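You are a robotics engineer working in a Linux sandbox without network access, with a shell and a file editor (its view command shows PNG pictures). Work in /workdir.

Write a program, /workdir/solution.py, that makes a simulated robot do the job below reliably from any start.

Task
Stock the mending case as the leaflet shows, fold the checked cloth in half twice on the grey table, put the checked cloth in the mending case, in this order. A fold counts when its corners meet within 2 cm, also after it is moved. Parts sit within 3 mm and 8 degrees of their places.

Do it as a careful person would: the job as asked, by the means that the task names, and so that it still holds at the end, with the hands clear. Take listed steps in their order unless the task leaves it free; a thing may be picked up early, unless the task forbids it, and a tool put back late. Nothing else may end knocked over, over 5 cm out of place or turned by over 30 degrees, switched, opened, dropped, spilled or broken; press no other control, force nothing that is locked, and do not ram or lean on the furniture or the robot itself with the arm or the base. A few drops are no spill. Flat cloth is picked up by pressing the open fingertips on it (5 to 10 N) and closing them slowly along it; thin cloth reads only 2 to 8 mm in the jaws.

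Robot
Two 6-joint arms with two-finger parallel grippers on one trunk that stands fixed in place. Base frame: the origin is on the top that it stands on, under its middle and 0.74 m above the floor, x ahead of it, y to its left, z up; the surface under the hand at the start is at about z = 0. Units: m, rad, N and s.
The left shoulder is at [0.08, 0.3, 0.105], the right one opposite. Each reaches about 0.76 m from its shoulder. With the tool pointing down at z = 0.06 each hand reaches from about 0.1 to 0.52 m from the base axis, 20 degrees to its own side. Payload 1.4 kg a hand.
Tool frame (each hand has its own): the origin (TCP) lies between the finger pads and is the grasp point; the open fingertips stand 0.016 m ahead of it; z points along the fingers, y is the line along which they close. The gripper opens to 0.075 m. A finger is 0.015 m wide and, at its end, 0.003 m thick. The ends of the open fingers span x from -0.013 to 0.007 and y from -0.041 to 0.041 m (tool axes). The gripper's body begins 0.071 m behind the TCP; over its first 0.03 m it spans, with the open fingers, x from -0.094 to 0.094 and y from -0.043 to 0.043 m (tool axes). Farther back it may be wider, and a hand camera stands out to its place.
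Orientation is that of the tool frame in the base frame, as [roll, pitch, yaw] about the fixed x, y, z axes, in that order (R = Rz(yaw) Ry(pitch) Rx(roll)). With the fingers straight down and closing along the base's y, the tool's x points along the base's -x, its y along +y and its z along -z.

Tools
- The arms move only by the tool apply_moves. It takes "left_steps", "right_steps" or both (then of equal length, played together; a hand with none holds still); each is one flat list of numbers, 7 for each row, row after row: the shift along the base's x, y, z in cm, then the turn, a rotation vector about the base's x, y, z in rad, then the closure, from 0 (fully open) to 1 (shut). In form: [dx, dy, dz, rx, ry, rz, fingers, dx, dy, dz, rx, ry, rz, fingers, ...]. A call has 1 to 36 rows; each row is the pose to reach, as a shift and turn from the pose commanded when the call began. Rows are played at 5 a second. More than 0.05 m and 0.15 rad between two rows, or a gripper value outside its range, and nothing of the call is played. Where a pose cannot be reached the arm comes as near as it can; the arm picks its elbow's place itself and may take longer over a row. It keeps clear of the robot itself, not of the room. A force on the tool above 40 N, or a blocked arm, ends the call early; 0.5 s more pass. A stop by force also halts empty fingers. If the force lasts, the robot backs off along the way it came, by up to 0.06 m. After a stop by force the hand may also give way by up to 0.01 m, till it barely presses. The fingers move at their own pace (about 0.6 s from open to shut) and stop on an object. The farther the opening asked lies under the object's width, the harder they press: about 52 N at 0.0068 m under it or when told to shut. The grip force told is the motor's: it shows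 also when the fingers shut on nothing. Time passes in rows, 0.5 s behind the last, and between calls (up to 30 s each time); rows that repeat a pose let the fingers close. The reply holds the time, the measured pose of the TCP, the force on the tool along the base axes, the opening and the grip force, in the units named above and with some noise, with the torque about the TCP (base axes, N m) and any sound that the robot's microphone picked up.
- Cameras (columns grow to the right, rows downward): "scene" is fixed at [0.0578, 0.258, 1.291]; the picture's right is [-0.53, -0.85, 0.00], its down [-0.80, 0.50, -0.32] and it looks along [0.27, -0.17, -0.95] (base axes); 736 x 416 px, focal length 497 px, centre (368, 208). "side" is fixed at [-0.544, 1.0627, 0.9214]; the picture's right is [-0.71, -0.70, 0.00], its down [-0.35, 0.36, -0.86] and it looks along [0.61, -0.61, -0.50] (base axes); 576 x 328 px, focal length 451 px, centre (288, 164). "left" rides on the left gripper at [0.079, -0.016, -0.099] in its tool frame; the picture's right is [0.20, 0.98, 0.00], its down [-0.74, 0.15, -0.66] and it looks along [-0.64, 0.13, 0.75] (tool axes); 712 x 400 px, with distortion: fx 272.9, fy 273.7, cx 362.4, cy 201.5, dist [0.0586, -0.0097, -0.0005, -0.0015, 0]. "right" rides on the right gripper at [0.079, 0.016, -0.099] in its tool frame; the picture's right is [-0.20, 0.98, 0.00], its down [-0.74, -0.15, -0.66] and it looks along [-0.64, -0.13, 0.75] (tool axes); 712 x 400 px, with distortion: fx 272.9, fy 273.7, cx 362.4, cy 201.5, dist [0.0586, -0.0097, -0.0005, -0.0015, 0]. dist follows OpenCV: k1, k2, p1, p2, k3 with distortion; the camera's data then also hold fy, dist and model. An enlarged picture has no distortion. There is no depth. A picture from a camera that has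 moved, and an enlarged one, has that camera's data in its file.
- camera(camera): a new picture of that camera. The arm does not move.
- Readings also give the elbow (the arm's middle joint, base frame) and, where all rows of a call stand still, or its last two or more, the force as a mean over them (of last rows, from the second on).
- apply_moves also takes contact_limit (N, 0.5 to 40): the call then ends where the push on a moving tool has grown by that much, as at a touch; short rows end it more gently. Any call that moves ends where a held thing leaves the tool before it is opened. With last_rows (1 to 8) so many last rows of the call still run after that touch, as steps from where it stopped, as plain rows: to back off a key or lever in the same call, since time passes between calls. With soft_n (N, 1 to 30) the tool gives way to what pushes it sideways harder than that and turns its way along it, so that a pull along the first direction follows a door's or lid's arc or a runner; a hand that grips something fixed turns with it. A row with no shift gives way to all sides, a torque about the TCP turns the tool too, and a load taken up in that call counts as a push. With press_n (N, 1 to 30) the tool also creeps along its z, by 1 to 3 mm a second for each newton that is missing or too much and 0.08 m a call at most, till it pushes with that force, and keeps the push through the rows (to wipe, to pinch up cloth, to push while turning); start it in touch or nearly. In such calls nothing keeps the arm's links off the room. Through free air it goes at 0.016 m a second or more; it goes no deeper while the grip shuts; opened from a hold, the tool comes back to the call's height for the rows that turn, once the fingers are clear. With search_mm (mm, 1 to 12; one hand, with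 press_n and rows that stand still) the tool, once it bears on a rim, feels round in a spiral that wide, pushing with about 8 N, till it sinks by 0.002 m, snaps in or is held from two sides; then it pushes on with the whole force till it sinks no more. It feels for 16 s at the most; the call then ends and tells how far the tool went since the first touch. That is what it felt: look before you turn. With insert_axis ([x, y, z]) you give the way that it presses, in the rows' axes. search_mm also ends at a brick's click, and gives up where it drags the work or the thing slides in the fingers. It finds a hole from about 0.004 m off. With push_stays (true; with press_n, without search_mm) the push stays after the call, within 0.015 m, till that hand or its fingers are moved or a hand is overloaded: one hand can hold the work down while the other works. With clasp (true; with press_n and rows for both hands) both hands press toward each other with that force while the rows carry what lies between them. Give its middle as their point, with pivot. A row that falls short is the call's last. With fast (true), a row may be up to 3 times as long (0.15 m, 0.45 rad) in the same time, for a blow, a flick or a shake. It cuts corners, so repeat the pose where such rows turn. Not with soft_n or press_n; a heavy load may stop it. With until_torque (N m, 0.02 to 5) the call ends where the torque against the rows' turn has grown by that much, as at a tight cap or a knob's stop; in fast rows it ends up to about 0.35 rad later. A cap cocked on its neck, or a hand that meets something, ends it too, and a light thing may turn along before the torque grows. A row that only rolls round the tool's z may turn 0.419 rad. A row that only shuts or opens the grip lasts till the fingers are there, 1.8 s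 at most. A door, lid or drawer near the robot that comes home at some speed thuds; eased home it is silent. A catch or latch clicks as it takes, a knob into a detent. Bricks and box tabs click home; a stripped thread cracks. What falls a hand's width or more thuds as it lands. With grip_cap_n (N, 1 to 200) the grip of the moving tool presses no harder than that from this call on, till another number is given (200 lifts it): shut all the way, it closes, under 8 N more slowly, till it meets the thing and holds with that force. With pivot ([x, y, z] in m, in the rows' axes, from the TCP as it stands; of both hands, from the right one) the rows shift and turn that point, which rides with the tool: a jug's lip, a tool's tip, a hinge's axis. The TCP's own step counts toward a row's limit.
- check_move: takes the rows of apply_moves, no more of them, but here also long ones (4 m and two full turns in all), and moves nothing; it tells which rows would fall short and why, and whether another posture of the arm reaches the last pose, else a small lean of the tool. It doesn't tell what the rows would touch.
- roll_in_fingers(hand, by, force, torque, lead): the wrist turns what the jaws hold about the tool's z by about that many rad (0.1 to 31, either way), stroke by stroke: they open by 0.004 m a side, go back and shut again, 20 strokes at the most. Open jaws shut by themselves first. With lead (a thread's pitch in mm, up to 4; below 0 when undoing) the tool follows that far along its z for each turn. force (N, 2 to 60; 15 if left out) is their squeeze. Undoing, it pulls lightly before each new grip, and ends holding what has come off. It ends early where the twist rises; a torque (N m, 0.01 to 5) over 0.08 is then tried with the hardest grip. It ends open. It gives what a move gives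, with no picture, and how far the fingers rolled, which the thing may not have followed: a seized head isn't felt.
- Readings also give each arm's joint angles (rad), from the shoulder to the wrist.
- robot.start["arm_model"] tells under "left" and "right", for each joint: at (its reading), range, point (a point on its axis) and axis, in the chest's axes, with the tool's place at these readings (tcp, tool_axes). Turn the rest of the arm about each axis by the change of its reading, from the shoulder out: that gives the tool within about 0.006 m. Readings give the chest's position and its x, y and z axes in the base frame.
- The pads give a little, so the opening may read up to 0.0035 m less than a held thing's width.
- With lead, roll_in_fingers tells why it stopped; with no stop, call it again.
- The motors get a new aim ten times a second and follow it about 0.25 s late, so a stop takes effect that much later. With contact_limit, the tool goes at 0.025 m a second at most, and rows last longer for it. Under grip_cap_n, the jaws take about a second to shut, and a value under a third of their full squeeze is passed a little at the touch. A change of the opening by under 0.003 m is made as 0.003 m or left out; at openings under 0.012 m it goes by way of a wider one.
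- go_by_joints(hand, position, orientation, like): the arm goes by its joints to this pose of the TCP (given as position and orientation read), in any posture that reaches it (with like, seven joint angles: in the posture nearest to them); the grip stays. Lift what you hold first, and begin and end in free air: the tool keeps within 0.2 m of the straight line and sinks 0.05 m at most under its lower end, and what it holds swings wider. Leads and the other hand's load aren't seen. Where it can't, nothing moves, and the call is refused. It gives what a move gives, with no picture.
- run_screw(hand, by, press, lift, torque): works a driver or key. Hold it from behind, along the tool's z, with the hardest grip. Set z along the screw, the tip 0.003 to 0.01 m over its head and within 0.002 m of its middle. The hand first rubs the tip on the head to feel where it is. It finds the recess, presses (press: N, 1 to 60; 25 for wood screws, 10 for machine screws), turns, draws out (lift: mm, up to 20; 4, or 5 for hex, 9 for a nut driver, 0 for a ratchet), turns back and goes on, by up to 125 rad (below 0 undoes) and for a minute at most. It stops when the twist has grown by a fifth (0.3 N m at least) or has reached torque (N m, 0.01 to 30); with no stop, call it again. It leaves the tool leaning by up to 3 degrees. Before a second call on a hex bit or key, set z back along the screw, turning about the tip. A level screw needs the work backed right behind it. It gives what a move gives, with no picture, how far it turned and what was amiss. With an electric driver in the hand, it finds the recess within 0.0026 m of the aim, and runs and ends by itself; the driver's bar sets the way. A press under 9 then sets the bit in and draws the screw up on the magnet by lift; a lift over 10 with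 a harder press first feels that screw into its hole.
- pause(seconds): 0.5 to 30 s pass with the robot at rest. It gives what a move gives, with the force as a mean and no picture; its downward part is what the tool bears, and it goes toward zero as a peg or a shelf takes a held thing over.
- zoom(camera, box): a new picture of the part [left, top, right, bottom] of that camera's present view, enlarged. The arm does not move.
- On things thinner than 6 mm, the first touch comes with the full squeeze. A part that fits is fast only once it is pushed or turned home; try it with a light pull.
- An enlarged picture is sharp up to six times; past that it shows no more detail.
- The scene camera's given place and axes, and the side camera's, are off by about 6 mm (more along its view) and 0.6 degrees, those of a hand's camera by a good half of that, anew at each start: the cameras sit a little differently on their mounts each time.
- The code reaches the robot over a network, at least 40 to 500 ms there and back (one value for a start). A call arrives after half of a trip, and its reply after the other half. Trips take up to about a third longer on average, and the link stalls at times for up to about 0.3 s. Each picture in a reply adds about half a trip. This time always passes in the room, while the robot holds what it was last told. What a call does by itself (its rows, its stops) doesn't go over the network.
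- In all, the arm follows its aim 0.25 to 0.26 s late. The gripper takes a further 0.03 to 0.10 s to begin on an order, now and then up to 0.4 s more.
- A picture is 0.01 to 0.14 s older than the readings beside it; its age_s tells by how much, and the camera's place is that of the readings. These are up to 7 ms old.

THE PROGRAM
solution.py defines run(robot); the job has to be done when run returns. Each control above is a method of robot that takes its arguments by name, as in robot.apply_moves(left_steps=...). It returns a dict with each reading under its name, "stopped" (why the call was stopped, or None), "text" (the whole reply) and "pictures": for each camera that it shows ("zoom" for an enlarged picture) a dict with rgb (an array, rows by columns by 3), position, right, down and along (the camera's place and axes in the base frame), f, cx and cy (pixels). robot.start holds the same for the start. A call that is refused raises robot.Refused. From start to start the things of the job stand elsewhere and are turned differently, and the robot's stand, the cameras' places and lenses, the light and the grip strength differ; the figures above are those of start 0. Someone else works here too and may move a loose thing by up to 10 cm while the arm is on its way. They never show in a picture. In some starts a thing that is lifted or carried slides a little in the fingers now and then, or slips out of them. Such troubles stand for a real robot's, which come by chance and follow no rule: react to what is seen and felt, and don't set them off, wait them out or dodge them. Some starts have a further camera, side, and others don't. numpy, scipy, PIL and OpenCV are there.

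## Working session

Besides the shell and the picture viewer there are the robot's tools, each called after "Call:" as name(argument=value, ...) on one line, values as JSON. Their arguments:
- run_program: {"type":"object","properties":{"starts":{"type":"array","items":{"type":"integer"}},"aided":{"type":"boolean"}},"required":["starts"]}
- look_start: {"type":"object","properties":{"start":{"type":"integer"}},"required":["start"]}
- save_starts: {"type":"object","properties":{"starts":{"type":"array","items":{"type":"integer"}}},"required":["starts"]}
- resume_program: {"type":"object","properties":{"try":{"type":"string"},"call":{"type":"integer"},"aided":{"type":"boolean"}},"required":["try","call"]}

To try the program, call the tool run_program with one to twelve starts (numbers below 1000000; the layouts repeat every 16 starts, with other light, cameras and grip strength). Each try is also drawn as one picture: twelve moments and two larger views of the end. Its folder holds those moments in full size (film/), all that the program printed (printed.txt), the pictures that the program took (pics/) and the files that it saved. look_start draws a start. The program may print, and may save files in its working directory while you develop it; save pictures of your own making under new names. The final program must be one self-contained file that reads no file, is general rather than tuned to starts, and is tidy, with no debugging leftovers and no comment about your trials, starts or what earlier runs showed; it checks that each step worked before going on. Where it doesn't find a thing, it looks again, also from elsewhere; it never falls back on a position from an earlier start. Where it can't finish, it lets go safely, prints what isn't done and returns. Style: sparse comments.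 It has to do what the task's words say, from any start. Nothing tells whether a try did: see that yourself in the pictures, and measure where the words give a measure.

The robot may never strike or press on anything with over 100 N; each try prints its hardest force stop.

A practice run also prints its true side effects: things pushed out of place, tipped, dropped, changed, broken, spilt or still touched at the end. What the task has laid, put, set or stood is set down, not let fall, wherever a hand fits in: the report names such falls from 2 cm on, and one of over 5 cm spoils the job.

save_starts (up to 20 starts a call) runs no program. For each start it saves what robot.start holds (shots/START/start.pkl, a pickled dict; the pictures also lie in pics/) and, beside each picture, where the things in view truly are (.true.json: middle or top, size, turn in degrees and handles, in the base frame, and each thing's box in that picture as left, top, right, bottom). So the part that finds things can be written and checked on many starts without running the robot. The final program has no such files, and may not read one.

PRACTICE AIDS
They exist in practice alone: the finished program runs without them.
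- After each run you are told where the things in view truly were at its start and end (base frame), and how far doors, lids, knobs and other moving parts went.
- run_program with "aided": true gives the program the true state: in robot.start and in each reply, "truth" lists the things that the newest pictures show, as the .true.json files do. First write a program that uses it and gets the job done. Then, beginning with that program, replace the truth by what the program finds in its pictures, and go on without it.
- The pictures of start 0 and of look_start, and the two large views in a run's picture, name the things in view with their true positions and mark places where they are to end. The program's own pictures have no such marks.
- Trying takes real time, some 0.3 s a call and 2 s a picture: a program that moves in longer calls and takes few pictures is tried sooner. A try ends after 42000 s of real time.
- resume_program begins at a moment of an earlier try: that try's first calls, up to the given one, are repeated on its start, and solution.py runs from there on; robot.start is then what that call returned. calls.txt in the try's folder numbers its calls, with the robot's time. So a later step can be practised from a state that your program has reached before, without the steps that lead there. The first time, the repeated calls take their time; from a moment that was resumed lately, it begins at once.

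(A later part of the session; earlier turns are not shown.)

```bash
cd /workdir && ./cg2 043 fold1 | cut -c1-190
```

```text
== 0
slide [0.28 0.1348] 1.701 left [0.37 0.29 0.22 0.21] expect sheet [307. 168.] 2.29 [333. 168.] 0.91
sheet [315. 171.] 0.70 [166. 337.] 0.91 | 03:6,-3 z2,5 12:12,11 z1,4 | max 16 0.025 0.49
slide [0.28 0.1348] 0.8746 right [0.21 0.23 0.16 0.05] expect sheet [270. 87.] 1.57 [166. 337.] 0.91
sheet [274. 89.] 1.51 [164. 338.] 0.91 | 03:6,2 z2,5 12:1,16 z1,4 | max 16 0.025 0.48
slide [0.28 0.1348] 0.0574 left [0.29 0.12 0.3 0.16] expect sheet [290. 135.] 1.57 [164. 338.] 0.91
sheet [287. 126.] 0.01 [335. 164.] 0.91 | 03:6,3 z2,5 12:-1,16 z1,4 | max 16 0.024 0.48
splays 0.66 0.55
r pinch 1:3,1,1 2:2,17,4
now pressed 121,40,2 447,59,1 447,75,4 127,43,5 | 440,174,2 431,77,2
tilts -0.0594 0.0562
now shut 134,54,2 433,66,7 432,78,4 139,57,5 | 443,172,2 432,79,3
GAP 3.6 3.6
now hanging 441,59,2 457,67,312 457,79,311 438,67,7 | 466,168,312 455,82,310
now trailing 467,62,1 274,66,171 274,79,171 453,69,1 | 284,168,176 272,81,171
r aim 0:1,0,1 3:-13,7,1
held r1:12,0,9 r2:2,0,15 gaps 3.6 3.4
now aimed 469,63,1 357,64,54 357,76,54 455,70,1 | 366,168,53 358,78,54
now down 475,66,3 459,72,14 458,84,14 461,72,1 | 452,173,12 458,85,14
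now open 475,66,1 468,74,8 465,85,9 461,72,1 | 454,173,11 457,86,14
now away 475,66,1 469,71,4 471,86,10 461,72,1 | 447,174,54 451,83,52
sheet [397. 141.] 0.07 [185. 171.] 0.87 | @466,72 6,-8,1 0,-3,4 2,12,10 -8,-2,1 | max 22 0.032 0.26
slide [0.4443 0.1198] 1.5042 left [0.35 0.09 0.45 0.05] expect sheet [444. 120.] 0.82 [185. 171.] 0.87
sheet [439. 115.] 0.82 [183. 173.] 0.86 | @534,114 10,-2,1 2,-2,4 -6,10,10 -4,-6,1 | max 22 0.031 0.27
slide [0.4443 0.1198] 0.7551 left [0.51 0.13 0.47 0.22] expect sheet [426. 165.] 1.57 [183. 173.] 0.86
sheet [429. 159.] 1.57 [182. 173.] 0.88 | @498,231 6,2,1 6,0,3 -12,8,9 0,-11,1 | max 23 0.025 0.27
slide [0.4443 0.1198] 0.0 left [0.44 0.12 0.46 0.08] expect sheet [444. 120.] 1.57 [182. 173.] 0.88
sheet [445. 123.] 1.57 [181. 171.] 0.90 | @515,194 6,2,1 6,0,3 -12,8,9 -1,-11,1 | max 23 0.024 0.27
TIGHT r ['stow', 'settle', 'quiver', 'follow'] 12 [0.42 -0.01 0.03] own 223 range 0.81
beside | @515,194 6,2,1 6,0,3 -12,8,9 -1,-11,1 | max 23 0.024 0.27
TIGHT r ['<module>', 'run', 'stow', 'squeeze'] 9 [0.42 -0.02 0.04] own 228 range 0.91
shut | @515,190 5,6,1 8,0,4 -11,2,9 -1,-8,1 | max 19 0.023 0.25
GAP 3.4
laid | @527,-74 6,8,7 6,-4,10 -10,0,16 -3,-4,6 | max 19 0.045 0.25
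sheet [451. -146.] 1.48 [173. 171.] 0.90 | @527,-74 6,8,7 6,-4,10 -10,0,16 -3,-4,6 | max 19 0.028 0.26
== 2
slide [0.28 -0.005] 1.4314 left [0.33 0.21 0.15 -0.04] expect sheet [280. -5.] 1.57 [167. 340.] 0.93
sheet [282. 5.] 1.54 [167. 339.] 0.94 | 03:7,2 z2,10 12:-1,-5 z1,3 | max 10 0.017 0.51
splays 0.66 0.55
r pinch 1:-2,4,1 2:-2,-1,3
now pressed 110,-66,2 437,-80,1 435,-85,6 117,-64,10 | 437,52,1 425,-64,5
tilts -0.0643 0.0552
now shut 127,-46,1 423,-73,1 424,-79,5 133,-46,10 | 443,51,1 426,-62,5
GAP 3.1 3.4
now hanging 450,-74,1 454,-69,307 451,-75,311 445,-66,2 | 464,44,309 450,-60,311
now trailing 469,-72,1 269,-62,168 268,-68,173 448,-66,1 | 280,51,175 266,-52,174
r aim 0:-5,-4,1 3:-25,1,1
held r1:14,2,16 r2:17,1,8 gaps 2.8 3.1
now aimed 469,-71,1 351,-70,46 351,-76,51 449,-66,1 | 365,52,53 353,-58,53
now down 512,-52,1 459,-58,9 462,-64,14 490,-48,1 | 430,52,15 458,-48,15
now open 511,-52,1 467,-58,4 471,-62,7 490,-48,1 | 430,53,11 461,-46,10
now away 512,-52,1 472,-58,4 477,-60,10 490,-49,1 | 420,53,54 452,-50,51
sheet [400. -3.] 0.30 [184. 160.] 0.82 | @481,-80 24,2,1 -16,-2,4 -11,-6,10 2,6,1 | max 40 0.035 0.24
slide [0.3984 -0.1076] 1.2697 right [0.37 0.02 0.37 -0.13] expect sheet [398. -108.] 1.57 [184. 160.] 0.82
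sheet [394. -102.] 1.56 [182. 157.] 0.85 | @463,-60 4,23,1 -4,-15,4 1,-12,9 -2,3,1 | max 38 0.036 0.24
beside | @463,-60 4,23,1 -4,-15,4 1,-12,9 -2,3,1 | max 38 0.036 0.24
TIGHT r ['<module>', 'run', 'stow', 'squeeze'] 10 [0.37 -0.25 0.04] own 133 range 0.98
shut | @464,-62 4,23,1 -4,-14,4 2,-13,9 -2,3,1 | max 37 0.036 0.25
GAP 1.7
laid | @464,-310 4,23,6 -4,-14,9 2,-13,15 -2,3,6 | max 37 0.038 0.26
sheet [396. -353.] 1.56 [182. 159.] 0.90 | @465,-310 3,23,6 -5,-14,9 3,-13,15 -2,3,6 | max 37 0.038 0.26
== 6
slide [0.28 0.133] 1.4286 left [0.43 0.27 0.27 0.25] expect sheet [297. 171.] 0.86 [172. 361.] 0.89
CRASH Trouble('the left arm cannot get there') [('run', 2114), ('fold', 1980), ('arrange', 1973), ('survey', 1894), ('look_closer', 1906), ('go_to_any', 1093)]
== 9
TIGHT l ['run', 'fold', 'arrange', 'slide'] 146 [0.22 -0.08 0.09] own 10 range 0.56
slide [0.28 -0.005] 1.4044 left [0.35 0.2 0.15 -0.03] expect sheet [280. -5.] 1.57 [165. 339.] 0.93
sheet [282. 6.] 1.54 [168. 340.] 0.93 | 03:6,-5 z1,8 12:-5,-8 z1,2 | max 10 0.018 0.51
splays 0.66 0.55
r pinch 1:3,7,1 2:-2,-1,2
TIGHT r ['fold', 'make', 'until_held', 'pinch'] 4 [0.39 -0.21 0.05] own 213 range 0.66
now pressed 110,-68,1 440,-76,1 436,-85,3 116,-73,8 | 438,54,1 423,-63,3
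tilts -0.0604 0.0627
TIGHT r ['make', 'until_held', 'pinch', 'squeeze'] 2 [0.41 -0.21 0.05] own 211 range 0.62
now shut 125,-52,1 423,-71,1 425,-82,3 131,-56,11 | 444,53,1 426,-64,3
TIGHT r ['until_held', 'pinch', 'go', 'carry'] 5 [0.41 -0.21 0.05] own 212 range 0.63
GAP 4.1 3.7
now hanging 430,-80,4 455,-68,309 455,-79,312 425,-73,5 | 461,46,311 449,-61,311
now trailing 454,-81,1 270,-62,169 270,-73,172 442,-75,1 | 277,51,174 266,-54,174
r aim 0:1,-0,1 3:-11,6,1
held r1:11,1,16 r2:19,-1,9 gaps 3.7 3.2
now aimed 454,-81,1 349,-67,49 351,-77,51 442,-75,1 | 365,53,53 350,-57,55
now down 457,-80,1 441,-67,5 444,-77,8 444,-75,1 | 434,51,14 442,-58,11
now open 456,-80,1 450,-66,3 453,-76,12 444,-75,1 | 435,51,14 445,-57,10
now away 456,-80,1 452,-66,3 455,-77,11 444,-75,1 | 428,51,54 438,-60,51
sheet [374. -0.] 0.03 [171. 170.] 0.94 | @459,-80 4,-6,1 0,8,3 3,-2,11 -8,0,1 | max 15 0.032 0.27
slide [0.434 -0.076] 1.5408 right [0.32 -0.02 0.46 -0.13] expect sheet [440. -82.] 1.57 [171. 170.] 0.94
sheet [431. -73.] 1.56 [174. 167.] 0.93 | @516,-8 6,4,1 -8,2,3 3,4,11 0,-8,1 | max 15 0.032 0.26
beside | @516,-8 6,4,1 -8,2,3 3,4,11 0,-8,1 | max 15 0.032 0.26
TIGHT r ['<module>', 'run', 'stow', 'squeeze'] 11 [0.41 -0.21 0.04] own 184 range 0.98
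shut | @516,-12 5,7,1 -7,-2,6 3,-1,14 0,-5,1 | max 15 0.035 0.25
GAP 3.7
laid | @518,-263 4,9,7 -7,-3,11 5,-4,21 -2,-2,6 | max 19 0.049 0.26
sheet [430. -331.] 1.54 [172. 165.] 0.93 | @518,-263 4,9,6 -7,-2,11 5,-4,20 -2,-2,6 | max 19 0.039 0.26
== 13
TIGHT l ['run', 'fold', 'arrange', 'slide'] 119 [0.22 -0.07 0.09] own 7 range 0.61
slide [0.28 -0.005] 1.4046 left [0.35 0.2 0.14 -0.03] expect sheet [280. -5.] 1.57 [167. 343.] 0.91
sheet [283. 3.] 1.50 [169. 338.] 0.92 | 03:5,0 z1,3 12:-5,-7 z1,4 | max 9 0.018 0.51
splays 0.66 0.55
r pinch 1:1,4,1 2:-4,-3,4
now pressed 108,-69,1 438,-79,1 433,-87,4 113,-69,3 | 436,49,3 424,-64,3
tilts -0.0549 0.0551
now shut 127,-50,1 422,-73,1 426,-81,4 133,-54,8 | 440,48,3 423,-63,4
GAP 2.8 4.0
now hanging 441,-58,3 453,-73,310 455,-81,314 436,-49,5 | 460,43,311 448,-61,313
now trailing 421,-27,1 268,-60,170 271,-68,172 408,-26,1 | 277,57,175 264,-47,175
left None
CRASH Trouble('a of the cloth is not where it should be') [('run', 2114), ('fold', 1985), ('make', 1868), ('hang_and_lay', 1853), ('aim', 1739), ('see_corners', 1730)]
== 29
slide [0.28 -0.005] 1.3578 left [0.33 0.19 0.17 -0.05] expect sheet [280. -5.] 1.57 [167. 341.] 0.87
sheet [290. 9.] 1.52 [169. 342.] 0.87 | 03:2,22 z2,6 12:-3,0 z1,4 | max 22 0.034 0.48
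splays 0.66 0.55
r pinch 1:1,-2,1 2:-2,-2,4
now pressed 115,-64,2 444,-83,1 440,-83,10 117,-42,6 | 451,48,-1 430,-61,3
tilts -0.0618 0.053
now shut 127,-54,2 429,-79,1 432,-81,7 133,-29,6 | 459,46,-1 430,-60,4
GAP 2.5 3.6
now hanging 454,-92,1 461,-76,309 456,-79,313 442,-70,3 | 477,42,313 453,-58,311
now trailing 461,-91,1 277,-66,168 274,-69,174 415,-75,1 | 292,53,174 271,-48,174
left None
CRASH Trouble('a of the cloth is not where it should be') [('run', 2114), ('fold', 1985), ('make', 1868), ('hang_and_lay', 1853), ('aim', 1739), ('see_corners', 1730)]
```

```bash
cd /workdir && cat wv.py && python3 wv.py "043_start*" 4 460 "who in ('hang_and_lay',) and cam=='scene'" && ls runs/043_start13/film
```

```text
"""wv.py RUNGLOB cols width expr [crop]: montage of views with true cloth corners; expr over who, cam, k, n"""
from devlib import *
ims=[]
for d in sorted(glob.glob(f'/workdir/runs/{sys.argv[1]}'),key=lambda d:int(d.split('start')[1])):
    cnt={}; tcase=truecase(int(d.split('start')[1]))
    for m in runviews(d.split('/')[-1]):
        who=[w for w in m['who'] if not w.startswith('<')][-1]; cam=m['camera']; k=cnt[who]=cnt.get(who,-1)+1; n=m['n']
        if eval(sys.argv[4]):
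            im=cv2.imread(m['file']); h,w=im.shape[:2]
            for c in m['truth']:
                if 'own_corners' in c and m['case'] is not None:
                    for uv,col in zip(load(m).project(apply(m['case']@inverse(tcase),c['own_corners'])),((0,0,255),(0,255,0),(0,255,255),(255,0,255))): dots(im,uv,col,3)
            if sys.argv[5:] and cam!='scene': im=im[:int(h*.7),int(w*.15):int(w*.85)].copy()
            cv2.putText(im,f"{d.split('start')[1]} {n} {who}",(3,20),0,.7,(0,255,255),2); ims.append(im)
mont(ims,'v/a.png',int(sys.argv[2]),int(sys.argv[3])); print(len(ims))
5
00_0s.png
01_17s.png
02_38s.png
03_65s.png
04_79s.png
05_102s.png
06_120s.png
07_138s.png
08_148s.png
09_188s.png
10_214s.png
11_234s.png
```

View /workdir/v/a.png

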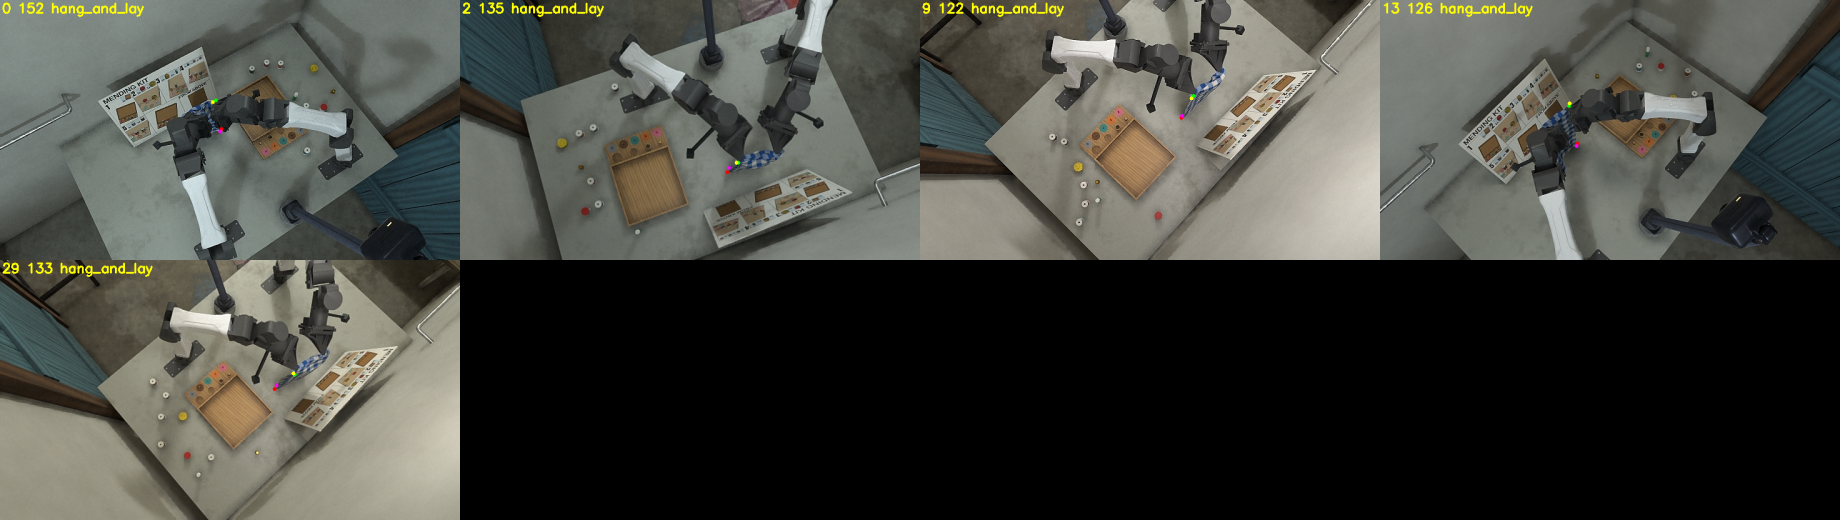

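```bash
cd /workdir && python3 wv.py "043_start*" 5 380 "who in ('see_corners',) and 'hang_and_lay' in m['who']"
```

```text
13
```

View /workdir/v/a.png

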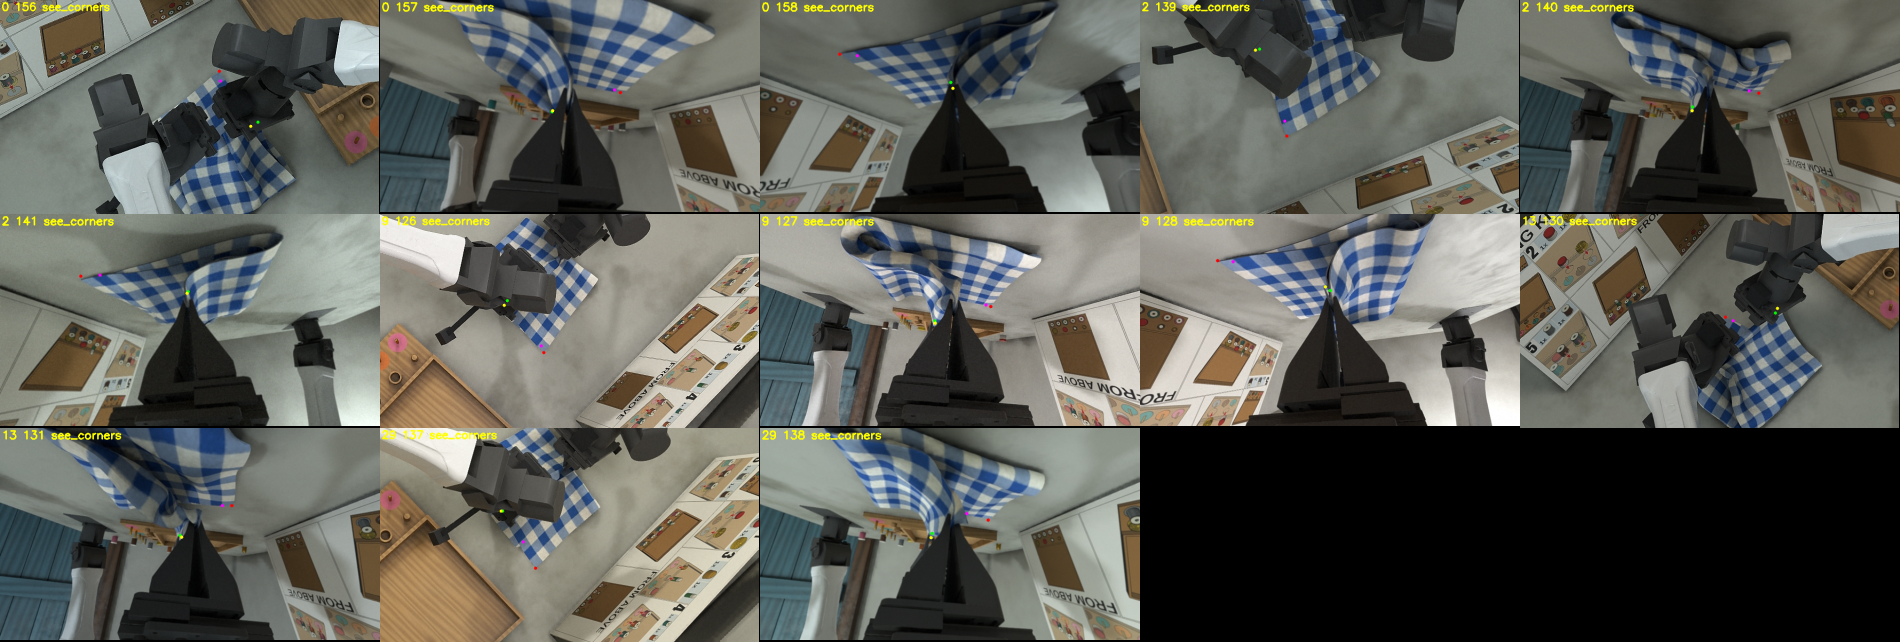

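```bash
cd /workdir && for s in 0 2 6 9 13 29; do echo == $s; W=200 ./lg 043_start$s | sed -n '/STATE ready1/,/STATE fold1/p' | grep -Ev "STATE|check|TIGHT|guess|found" | sed 's/^[0-9]* [0-9]*s //; s/^cloth //; s/corner //; s/aim_at_near_end/aim/' ; done
```

```text
== 0
l pinch 3:-2,-1,1
r pinch 2:-0,2,1
now pressed 153,357,2 131,24,1 463,-1,1 479,332,1 | 463,314,-2 452,16,1
tilts -0.0403 0.0283
now shut 182,369,2 146,37,1 446,2,1 467,327,9 | 467,313,-2 449,16,1
GAP 2.2 2.6
l aim 0:-2,-3,2
r aim 1:5,1,1
held l3:10,-1,6 r2:15,0,14 gaps 2.2 2.6
l take_hem 0:17,-10,2 3:-12,-12,12
r take_hem 2:9,0,13
hem | 03:-29,-2 z2,12 12:-38,9 z1,13 | max 40 0.014 0.57
GAP 1.7 1.7
l aim 0:-4,-3,1
r aim 1:1,2,1
held l3:2,-2,4 r2:20,-1,6 gaps 1.4 1.7
now aimed 340,381,1 316,49,1 372,54,73 419,373,72 | 426,368,63 376,75,67
now down 340,381,1 316,49,1 332,46,20 349,368,25 | 356,365,17 333,68,15
now open 340,381,2 316,49,1 332,48,4 347,372,19 | 355,364,16 333,68,15
now away 341,381,2 316,49,1 332,48,4 341,373,5 | 342,367,91 317,70,86
sheet [402. 206.] 1.44 [333. 168.] 0.91 | 03:0,-8 z2,5 12:16,-1 z1,4 | max 16 0.026 0.49
== 2
l pinch 3:1,-4,1
r pinch 2:-3,0,1
now pressed 113,180,2 143,-153,1 472,-131,1 442,202,0 | 425,185,-1 459,-113,2
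tilts -0.043 0.0356
now shut 114,168,2 157,-164,1 457,-129,1 435,202,0 | 435,186,-2 458,-114,2
GAP 0.0 2.2
l pinch 3:2,-2,1
now pressed 113,163,2 163,-168,1 463,-128,3 442,202,1 | 425,180,-1 465,-111,5
tilts -0.002 0.0361
now shut 130,178,2 162,-155,1 463,-128,3 426,196,9 | 427,182,-2 465,-111,5
GAP 2.2 2.2
l aim 0:1,-2,2
r aim 1:-2,-4,1
held l3:14,1,4 r2:17,2,15 gaps 2.2 2.2
l take_hem 0:8,-5,1 3:3,-9,15
r take_hem 1:22,-1,1 2:-2,-2,10
hem | 03:-5,-4 z1,15 12:-24,0 z1,10 | max 25 0.016 0.55
GAP 1.4 1.7
l aim 0:2,-3,3
r aim 1:-4,-2,1
held l3:9,2,3 r2:17,4,4 gaps 1.4 1.7
now aimed 286,242,3 332,-86,1 411,-80,72 378,239,73 | 382,228,62 419,-61,66
now down 286,242,3 332,-85,1 347,-79,24 297,240,28 | 303,228,19 351,-57,18
now open 286,242,2 332,-85,1 340,-80,25 289,237,3 | 302,228,19 351,-57,18
now away 286,242,2 332,-86,1 327,-86,3 289,237,3 | 286,224,91 332,-62,91
sheet [384. 84.] 0.14 [167. 340.] 0.93 | 03:3,-5 z2,3 12:-5,1 z1,3 | max 5 0.02 0.52
== 6
l pinch 3:0,-5,1
r pinch 2:0,2,1
now pressed 136,339,2 145,6,1 477,10,1 464,344,1 | 449,326,0 463,28,1
tilts -0.0394 0.0358
now shut 144,337,2 160,4,1 459,12,1 450,340,1 | 452,326,-1 459,27,1
GAP 2.0 2.0
l aim 0:-2,-4,2
r aim 1:2,-1,1
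held l3:13,-1,13 r2:17,-0,11 gaps 2.0 2.0
l take_hem 0:4,-4,1 3:1,-6,15
r take_hem 1:24,2,1 2:1,3,9
hem | 03:-3,-2 z1,15 12:-23,1 z1,9 | max 24 0.015 0.55
GAP 1.5 1.8
l aim 0:-2,-3,2
r aim 1:1,3,1
held l3:12,-0,2 r2:14,1,4 gaps 1.5 1.5
now aimed 288,364,2 337,34,1 413,39,75 384,362,72 | 391,347,62 419,55,67
now down 288,364,2 338,34,1 349,38,21 299,362,28 | 308,348,18 350,56,14
now open 288,364,2 337,34,1 344,38,20 294,358,27 | 307,349,18 350,56,14
now away 288,364,1 337,34,1 336,36,7 284,357,8 | 293,346,94 333,55,85
sheet [394. 199.] 0.14 [172. 361.] 0.89 | 03:-3,-7 z1,8 12:-1,2 z1,7 | max 10 0.02 0.51
== 9
l pinch 3:2,-3,1
r pinch 2:-1,2,1
now pressed 119,189,2 151,-142,1 481,-117,1 450,215,1 | 434,197,-3 465,-100,-0
tilts -0.0395 0.0413
now shut 134,190,2 166,-141,1 467,-116,1 432,210,2 | 432,198,-3 466,-101,-0
GAP 2.7 2.2
l aim 0:1,-3,2
r aim 1:0,-0,1
held l3:12,2,12 r2:16,-0,13 gaps 2.7 2.2
l take_hem 0:11,-2,1 3:4,-4,15
r take_hem 1:27,3,1 2:0,5,10
hem | 03:-7,-2 z1,15 12:-27,2 z1,10 | max 28 0.016 0.55
GAP 1.7 1.7
l aim 0:2,-4,2
r aim 1:-0,1,1
held l3:12,2,-0 r2:14,1,3 gaps 1.7 1.5
now aimed 287,225,2 347,-103,1 418,-96,73 381,226,76 | 387,212,63 424,-80,65
now down 286,225,2 347,-102,1 359,-96,25 297,224,31 | 305,210,19 362,-78,16
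now open 286,225,2 347,-102,1 351,-95,27 297,219,29 | 304,210,18 362,-78,16
now away 286,225,1 347,-102,1 338,-99,3 284,218,6 | 288,208,90 342,-80,89
sheet [393. 71.] 0.17 [165. 339.] 0.93 | 03:-2,-7 z1,6 12:-9,3 z1,3 | max 9 0.02 0.51
== 13
l pinch 3:0,-4,1
r pinch 2:-1,1,1
now pressed 137,206,2 142,-127,1 475,-126,1 464,207,1 | 448,190,-1 462,-109,1
tilts -0.041 0.0357
now shut 151,204,2 162,-129,1 460,-124,1 448,203,2 | 448,190,-1 460,-109,1
GAP 2.8 2.8
l aim 0:-1,-2,2
r aim 1:1,-1,1
held l3:12,2,12 r2:17,-1,15 gaps 2.8 2.6
l take_hem 0:8,-3,1 3:4,-4,15
r take_hem 1:23,4,1 2:-2,5,10
hem | 03:-4,-1 z1,15 12:-25,1 z1,10 | max 26 0.015 0.55
GAP 1.6 1.6
l aim 0:0,-3,2
r aim 1:0,1,1
held l3:12,1,1 r2:13,-0,3 gaps 1.6 1.6
now aimed 289,226,2 348,-100,1 427,-92,75 380,228,74 | 386,213,62 432,-77,66
now down 289,227,2 348,-100,1 359,-92,26 301,227,29 | 308,212,18 361,-76,17
now open 289,226,2 347,-100,1 353,-91,26 300,222,24 | 308,213,17 361,-77,16
now away 289,226,2 347,-100,1 339,-97,4 292,223,3 | 291,211,92 343,-79,89
sheet [396. 72.] 0.17 [167. 343.] 0.91 | 03:3,-3 z2,3 12:-8,4 z1,4 | max 9 0.02 0.51
== 29
l pinch 3:1,-4,1
r pinch 2:-1,1,1
now pressed 144,220,2 138,-114,1 470,-124,1 472,210,0 | 453,193,-3 458,-105,1
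tilts -0.0461 0.0339
now shut 141,205,2 155,-129,1 454,-122,1 463,209,0 | 462,193,-4 455,-107,1
GAP 0.0 2.7
l pinch 3:1,-3,1
now pressed 140,202,2 158,-132,1 461,-120,3 470,210,0 | 451,194,-3 462,-105,4
tilts -0.0087 0.035
now shut 163,223,2 159,-111,1 462,-120,3 466,209,1 | 456,194,-3 462,-104,4
GAP 1.7 2.7
l aim 0:-2,1,2
r aim 1:1,-1,1
held l3:18,9,17 r2:16,1,15 gaps 1.6 2.7
l take_hem 0:16,0,1 3:3,-6,15
r take_hem 1:27,2,1 2:-1,2,10
hem | 03:-13,-6 z1,15 12:-28,0 z1,10 | max 29 0.017 0.55
GAP 1.6 2.0
l aim 0:-2,-1,2
r aim 1:-1,0,1
held l3:13,-1,4 r2:14,1,3 gaps 1.6 2.0
now aimed 286,245,2 351,-82,1 418,-82,72 371,235,71 | 376,221,63 424,-67,64
now down 285,245,2 351,-81,1 359,-77,24 299,244,25 | 308,228,17 362,-58,15
now open 285,245,2 351,-81,1 356,-76,20 307,248,6 | 306,229,17 362,-58,15
now away 285,245,2 351,-81,1 350,-78,4 307,248,6 | 291,227,92 346,-60,89
sheet [397. 93.] 0.21 [167. 341.] 0.87 | 03:22,3 z2,6 12:-1,3 z1,4 | max 22 0.033 0.48
```

```bash
cd /workdir && ./cg2 041 ready2 "hem|GAP|held|sheet|aim|CRASH" | grep -v slide | cut -c1-170 | head -90
```

```text
== 0
== 2
TIGHT l ['make', 'until_held', 'pinch', 'squeeze'] 4 [0.56 0.1 0.14] own 199 range 0.32
TIGHT l ['until_held', 'pinch', 'go', 'carry'] 7 [0.56 0.1 0.15] own 200 range 0.34
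GAP 2.8 3.6
r aim 0:-2,-6,1 3:1,-7,10
held r1:18,1,13 r2:25,-1,6 gaps 2.5 3.4
r take_hem 0:22,-2,1 1:-0,12,13 2:-4,-2,6 3:26,-3,5
hem | @258,-10 11,-4,1 -11,11,13 -15,-3,6 15,-5,5 | max 31 0.027 0.29
GAP 2.0 2.5
r aim 0:-4,-6,1 3:-1,-6,9
held r1:3,4,6 r2:15,5,-0 gaps 2.0 2.5
now aimed 283,8,1 349,34,68 351,21,66 286,8,9 | 324,145,61 355,43,65
sheet [343. 103.] 0.22 [169. 176.] 0.92 | @279,-11 -2,-3,1 7,9,15 -5,-1,12 1,-5,5 | max 20 0.028 0.27
== 6
== 9
TIGHT r ['fold', 'make', 'until_held', 'pinch'] 11 [0.35 -0.19 0.04] own 224 range 0.89
TIGHT r ['make', 'until_held', 'pinch', 'squeeze'] 7 [0.37 -0.2 0.04] own 223 range 0.85
TIGHT r ['until_held', 'pinch', 'go', 'carry'] 9 [0.37 -0.19 0.04] own 223 range 0.86
GAP 4.1 5.3
r aim 0:0,-2,1 3:4,-3,9
held r1:11,-1,15 r2:18,-2,5 gaps 4.1 4.9
r take_hem 0:26,4,1 1:3,16,13 2:-1,2,10 3:29,1,5
hem | @274,4 12,-2,1 -11,10,13 -15,-4,10 15,-5,5 | max 31 0.025 0.29
GAP 0.0 1.9
hem | @281,4 6,-2,1 -8,10,17 -8,-2,15 9,-6,5 | max 26 0.026 0.28
GAP 0.0 1.9
hem | @281,4 6,-2,1 -8,10,17 -8,-2,15 10,-6,5 | max 26 0.027 0.28
GAP 0.0 1.9
hem | @281,4 6,-2,1 -8,11,16 -8,-2,14 10,-6,4 | max 27 0.036 0.27
GAP 4.4 1.9
r aim 0:-1,1,1 3:3,-0,9
held r1:-1,1,6 r2:11,1,1 gaps 4.3 1.9
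now aimed 302,10,1 351,30,74 354,17,71 306,9,9 | 369,155,63 356,35,67
sheet [476. 332.] 0.54 [604. 175.] 0.68 | 03:-11,-7 z1,5 12:-24,-81 z8,11 | max 84 0.135 0.25
== 13
TIGHT r ['fold', 'make', 'until_held', 'pinch'] -4 [0.35 -0.19 0.04] own 220 range 0.95
TIGHT l ['make', 'until_held', 'pinch', 'squeeze'] 0 [0.56 0.11 0.14] own 198 range 0.35
TIGHT r ['make', 'until_held', 'pinch', 'squeeze'] -6 [0.37 -0.19 0.04] own 221 range 0.92
TIGHT l ['until_held', 'pinch', 'go', 'carry'] 3 [0.56 0.11 0.15] own 198 range 0.37
TIGHT r ['until_held', 'pinch', 'go', 'carry'] -4 [0.37 -0.19 0.04] own 226 range 0.93
GAP 4.0 3.6
r aim 0:1,-2,1 3:5,-4,10
held r1:12,-2,15 r2:19,-4,8 gaps 3.8 3.6
r take_hem 0:25,1,1 1:9,12,14 2:2,-0,8 3:29,-3,5
hem | @261,20 9,-2,1 -7,10,14 -14,-2,8 13,-6,5 | max 27 0.026 0.28
GAP 2.2 2.8
r aim 0:-1,-1,1 3:3,-3,10
held r1:6,-1,4 r2:17,-0,1 gaps 2.2 2.6
now aimed 278,8,1 352,26,71 354,16,67 282,6,10 | 352,146,64 353,38,65
sheet [354. 94.] 0.06 [167. 174.] 0.93 | @275,21 -3,-3,1 3,8,16 -2,2,15 1,-7,5 | max 19 0.024 0.27
sheet [398. -28.] 0.13 [181. 168.] 0.91 | @307,50 -3,2,1 8,-4,16 2,2,15 -7,-2,5 | max 19 0.025 0.27
GAP 3.4
sheet [404. -300.] 1.53 [175. 179.] 0.91 | @320,-207 -2,9,6 4,-14,21 4,2,20 -6,4,11 | max 28 0.032 0.27
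== 29
TIGHT r ['fold', 'make', 'until_held', 'pinch'] -3 [0.35 -0.18 0.04] own 220 range 0.93
TIGHT l ['make', 'until_held', 'pinch', 'squeeze'] -2 [0.56 0.12 0.14] own 196 range 0.31
TIGHT r ['make', 'until_held', 'pinch', 'squeeze'] -3 [0.35 -0.18 0.04] own 221 range 0.9
TIGHT l ['until_held', 'pinch', 'go', 'carry'] 1 [0.56 0.12 0.15] own 197 range 0.33
TIGHT r ['until_held', 'pinch', 'go', 'carry'] -2 [0.37 -0.18 0.04] own 225 range 0.91
GAP 3.0 3.1
r aim 0:0,-2,2 3:11,15,3
held r1:13,-1,12 r2:-2,-1,-0 gaps 2.9 3.0
r take_hem 0:22,3,2 1:12,17,16 2:-5,9,3 3:27,21,3
hem | @264,12 8,-9,2 -2,4,16 -19,-4,3 13,9,3 | max 34 0.026 0.27
GAP 1.6 2.0
r aim 0:-1,-2,2 3:3,18,3
held r2:14,1,11 gaps 1.6 2.0
now aimed 280,12,2 424,169,1 358,18,60 284,32,3 | 327,145,62 356,32,64
CRASH Stopped('the left arm fell short') [('run', 2056), ('fold', 1927), ('make', 1844), ('lay', 1835), ('carry', 1192), ('play', 1180)]
```

```bash
cd /workdir && cp src/7_cloth.py old/7_cloth_v2.py
python3 - <<'E'
from ed import *
f='7_cloth.py'
between(f,"T = dict(","\n\n\ndef squeeze","T = dict(hang=.36, short=.012, land=(-.024, -.016), side=0., stow_tilt=.4, stow_z=.004, stretch=0.)  #D")
between(f,"class Fold:","class Folder:",'''class Fold:
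    """Both hands pinch up the far end of the cloth and bring it onto the other end."""

    def __init__(self, rig, sheet):
        self.rig, self.arms = rig, rig.arms
        edge, _, width = min(sheet.edges(), key=lambda each: each[0][0, 0])
        self.onward = edge[:3, 0]
        self.corners = {arm: place(edge) - width / 2 * self.inward(arm) for arm in self.arms}
        self.insets, self.splays = dict(zip(self.arms, self.INSETS)), dict(zip(self.arms, self.SPLAYS))

    def inward(self, arm):
        return np.cross(Z, self.onward) * (1 if arm is self.rig.left else -1)

    def tool(self, arm, onward, height, tilt=0., opening=0.):
        """The pose with the rear fingertip at this place from the hand's corner; a tilt points the fingers back."""
        turn = rot(tilt * np.cross(Z, self.onward))
        matrix = turn @ hand_down(heading(self.inward(arm)), self.splays[arm])
        point = self.corners[arm] + self.insets[arm] * self.inward(arm) + onward * self.onward
        return at_tip(point + (height + .006 * abs(matrix[2, 0])) * Z + opening / 2 * turn @ self.onward, matrix)

    def go(self, *stops, arms=None, step=.012):
        self.rig.carry({arm: [self.tool(arm, *stop) for stop in stops] for arm in arms or self.arms}, step)

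    def see_corners(self, arms, toward, reach=.03):
        overview = self.rig.look(np.vstack([corner + grid([-.1, .1], [-.1, .1], [0]) for corner in self.corners.values()]))
        for arm in arms:
            corner = find_corner([arm.look(), overview], self.corners[arm], toward * self.onward, self.inward(arm), reach)
            dev_corner(arm, corner)  #D
            if corner is None:
                raise Trouble('a corner of the cloth is not where it should be')
            self.corners[arm] = corner

    def spacing(self):
        return norm(self.corners[self.rig.left] - self.corners[self.rig.right])

    def square_up(self, middle):
        spacing, self.onward = self.spacing() + T['stretch'], -X
        self.corners = {arm: middle - spacing / 2 * self.inward(arm) for arm in self.arms}

    def aim_at_other_end(self, toward):
        """Take the corners of the lying end as the goal, as far as the spacing of the held ones allows."""
        (left, right), spacing = self.arms, self.spacing()
        dev('guess', *self.corners.values())  #D
        self.see_corners(self.arms, toward, .05)
        dev('found', *self.corners.values()); dev_held(self.arms); dev_now(self.rig, 'aimed')  #D
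        across = unit(self.corners[right] - self.corners[left])
        self.onward = np.cross(across, Z)
        if self.LAYERS == 1:
            self.corners[left] = self.corners[left] + (self.spacing() - spacing) / 2 * across
        self.corners[right] = self.corners[left] + spacing * across

    def within_reach(self, most_splay):
        """Splay the hands as far as they need to reach their corners; returns whether that is enough."""
        for arm in self.arms:
            while not arm.reaches(np.array([self.tool(arm, 0, height) for height in (0, .02)]), .08).all():
                self.splays[arm] += .04
                if self.splays[arm] > most_splay:
                    return False
        return True

    def take_up(self):
        arms = self.arms
        for arm in arms:
            arm.set_opening(.04)
            arm.travel(*arm.leaning([shifted(self.tool(arm, .05, .05), -.07 * (self.LAYERS - 1) * self.inward(arm))]))
        for attempt in range(4):
            self.pinch(arms, attempt)
            dev('GAP', *[arm.gap * 1000 for arm in self.arms])  #D
            arms = [arm for arm in self.arms if arm.gap < (.6 + .7 * self.LAYERS) * LAYER]
            if not arms:
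                return
        raise Trouble('the fingers did not catch the cloth')

    def pinch(self, arms, attempt):
        """Gather the edge between one fingertip on the cloth and one beside it."""
        outside, tilt = .008 + .002 * attempt, -.01 - .02 * self.LAYERS
        opening = .029 + .003 * self.LAYERS + outside
        for arm in arms:
            arm.set_opening(opening)
        self.go((-outside, .04, tilt, opening), arms=arms)
        self.see_corners(arms, 1)
        for arm in arms:
            arm.settle(self.tool(arm, -outside, .002 + .005 * self.LAYERS, tilt, opening))
        self.rig.play({arm: ([arm.pressing(self.tool(arm, -outside, 0, tilt, opening), PINCH_FORCE * share)
                              for share in (0, .3, .6, 1, 1)], None) for arm in arms})
        dev_now(self.rig, 'pressed')  #D
        squeeze(self.rig, {arm: lambda gap, arm=arm: arm.pressing(self.tool(arm, -outside, 0, tilt, gap), PINCH_FORCE)
                           for arm in arms}, opening)
        dev_now(self.rig, 'shut')  #D
        self.go((0, 0), (.004, .012), arms=arms, step=.006)

    def pin_and_open(self, onward, tilt, opening):
        """Hold the cloth down with the rear finger while the front one opens."""
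        openings = np.r_[0, 0, np.linspace(0, opening, 8)]
        forces = np.minimum(2 * np.arange(10), PIN_FORCE)
        self.rig.play({arm: ([arm.pressing(self.tool(arm, onward, 0, tilt, gap), force)
                              for gap, force in zip(openings, forces)], openings) for arm in self.arms})

    def leave(self):
        self.rig.carry({arm: [shifted(arm.tool, height * Z - apart * self.inward(arm))
                              for height, apart in ((.006, 0), (.05, 0), (.08, .06))] for arm in self.arms}, .008)
        dev_now(self.rig, 'away'); [arm.look() for arm in self.arms]  #D


class FirstFold(Fold):
    """The cloth is lifted and laid down turned over, so that the crease left by the pinch ends up lying flat."""
    LAYERS, INSETS, SPLAYS = 1, (.021, .021), (.15, .15)

    def make(self, beside):
        self.take_up()
        self.go((.02, .08, .1), (.02, .16, .4))
        self.square_up(beside + [.47, .19, 0])
        self.go((.01, .27, .8), (.01, T['hang'], 1.1), (.01, T['hang'], 1.1))
        dev_now(self.rig, 'hanging'); self.rig.look()  #D
        self.splays = dict(zip(self.arms, self.SPLAYS))
        self.go((.05, .325, 1), (.095, .29, .8), (.2, .16, .3))
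        dev_now(self.rig, 'trailing')  #D
        self.go((.15, .12, .1), (.095, .06))
        self.aim_at_other_end(1)
        short = T['short']
        self.go((short + .02, .035), (short, .004))
        dev_now(self.rig, 'down')  #D
        self.rig.play({arm: ([arm.goal] * 3, .016) for arm in self.arms})
        dev_now(self.rig, 'open')  #D
        self.leave()
        return Sheet(pose(np.mean([*self.corners.values()], 0) - CLOTH / 4 * X), [CLOTH / 2, CLOTH])


class SecondFold(Fold):
    """The far end is turned over onto the near one. The left hand has the corners, the right one the first fold."""
    LAYERS, INSETS, SPLAYS = 2, (.023, .03), (.6, .55)

    def make(self, beside):
        self.take_up()
        self.go((.03, .08))
        self.square_up(beside + [.28, .125, 0])
        self.go((-.19, .17, .3), (-.23, .17, .5), (-.125, .11, .3), (-.09, .05, .3))
        self.aim_at_other_end(-1)
        self.corners = {arm: corner + land * self.onward + T['side'] * Y for (arm, corner), land in zip(self.corners.items(), T['land'])}
        self.go((-.025, .04, .3), (0, .012, .3))
        dev_now(self.rig, 'down')  #D
        self.stroke_open()
        self.leave()
        return Sheet(pose(np.mean([*self.corners.values()], 0) + (CLOTH / 4 - .02) * X), [CLOTH / 2, CLOTH / 2])

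    def stroke_open(self):
        """Let go of the pinched ridge, which now lies folded back, and stroke it flat."""
        self.pin_and_open(0, .3, .04)
        self.go(*[(-back, height, .3, .04) for back, height in ((0, .006), (.008, .012), (.015, .04))], step=.006)
        dev_now(self.rig, 'open')  #D
        self.rig.play({arm: (line(arm.goal, self.tool(arm, -.012, .03, -.08), 1, 1, 6), 0) for arm in self.arms})
        self.go((-.012, .006, -.08), step=.008)
        self.pin_and_open(-.012, -.08, .05)


''')
between(f,"    def fold(self, layers):","    def stow",'''    def fold(self, kind):
        if kind is FirstFold:
            self.arrange(self.beside + [.3, .16, 0], X, X)
        else:
            self.arrange(self.beside + [.28, .125, 0], -Y, X)
        fold = kind(self.rig, self.sheet)
        if not fold.within_reach(.75):
            raise Trouble('the cloth is out of reach')
        dev('splays', *fold.splays.values()); save_state(self, self.rig, f'ready{kind.LAYERS}')  #D
        self.sheet = fold.make(self.beside)
        self.survey()

''')
sub(f,"INSET, SPINE_INSET = .021, .03\n","")
between(f,"    def look_closer(self, points):","    def slides",'''    def look_closer(self, points):
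        for arm in sorted(self.rig.arms, key=lambda arm: norm(points.mean(0) - place(arm.root))):
            tools = arm.viewpoints(points.mean(0), (.24, .42), 1500, .025)
            tools = tools[tools[:, 2, 3] > .1]
            with suppress(Trouble):
                arm.go_to_any(tools[np.argsort(.01 * arm.effort(tools) - arm.sees(tools, points).mean(1))])
                return [arm.look()]
        return []

''')
sub(f,"views.append(self.look_closer(area[cloth_evidence(views, area) == 0] if self.sheet else area))","views += self.look_closer(area[cloth_evidence(views, area) == 0] if self.sheet else area)")
E
sed -n '/def turn_over/,/def pin_and_open/p' old/7_cloth_v2.py | head -8; git -C /workdir status 2>&1 | head -1; grep -n "turn_over" -A9 runs/041_start13/solution.py 2>/dev/null | head -30; ls runs/041_start13
```

```text
    def turn_over(self, crease):
        """Draw the cloth straight toward the place of the crease, and lay the held end past the near one."""
        spacing, apex = self.spacing(), T['apex'][self.layers - 1]
        self.go((.03, .08))
        self.onward, self.splays = -X, dict.fromkeys(self.arms, .15)
        self.corners = {arm: crease - (.4 - apex) * X - spacing / 2 * self.inward(arm) for arm in self.arms}
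        self.go((apex - .36, apex, .3), (apex - .4, apex, .5), (-.125, .11, .3), (-.09, .05, .3))
        dev('guess', *self.corners.values(), 'gaps', *[arm.gap * 1000 for arm in self.arms])  #D
bash: line 616: git: command not found
1781:    def turn_over(self, crease):
1782-        """Draw the cloth straight toward the place of the crease, and lay the held end past the near one."""
1783-        spacing, apex = self.spacing(), T['apex'][self.layers - 1]
1784-        self.go((.03, .08))
1785-        self.onward, self.splays = -X, dict.fromkeys(self.arms, self.least_splay)
1786-        self.corners = {arm: crease - (.4 - apex) * X - spacing / 2 * self.inward(arm) for arm in self.arms}
1787-        self.go((apex - .36, apex, .3), (apex - .4, apex, .5), (-.125, .11, .3), (-.09, .05, .3))
1788-        dev('guess', *self.corners.values(), 'gaps', *[arm.gap * 1000 for arm in self.arms])  #D
1789-        self.aim_at_near_end(spacing, .05)
1790-        dev('found', *self.corners.values()); dev_held(self.arms)  #D
--
1841:        self.turn_over(crease)
1842-        self.raise_hem()
1843-        self.until_held(self.take_hem, .6 * LAYER)
1844-        self.lay()
1845-
1846-
1847-class Folder:
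1848-    """Folds the cloth and lays it in the case."""
1849-
1850-    def __init__(self, rig):
calls.txt
film
film.png
log.txt
pics
printed.txt
solution.py
state_fold1.pkl
state_fold2.pkl
state_ready1.pkl
state_ready2.pkl
state_slid.pkl
views.pkl
```

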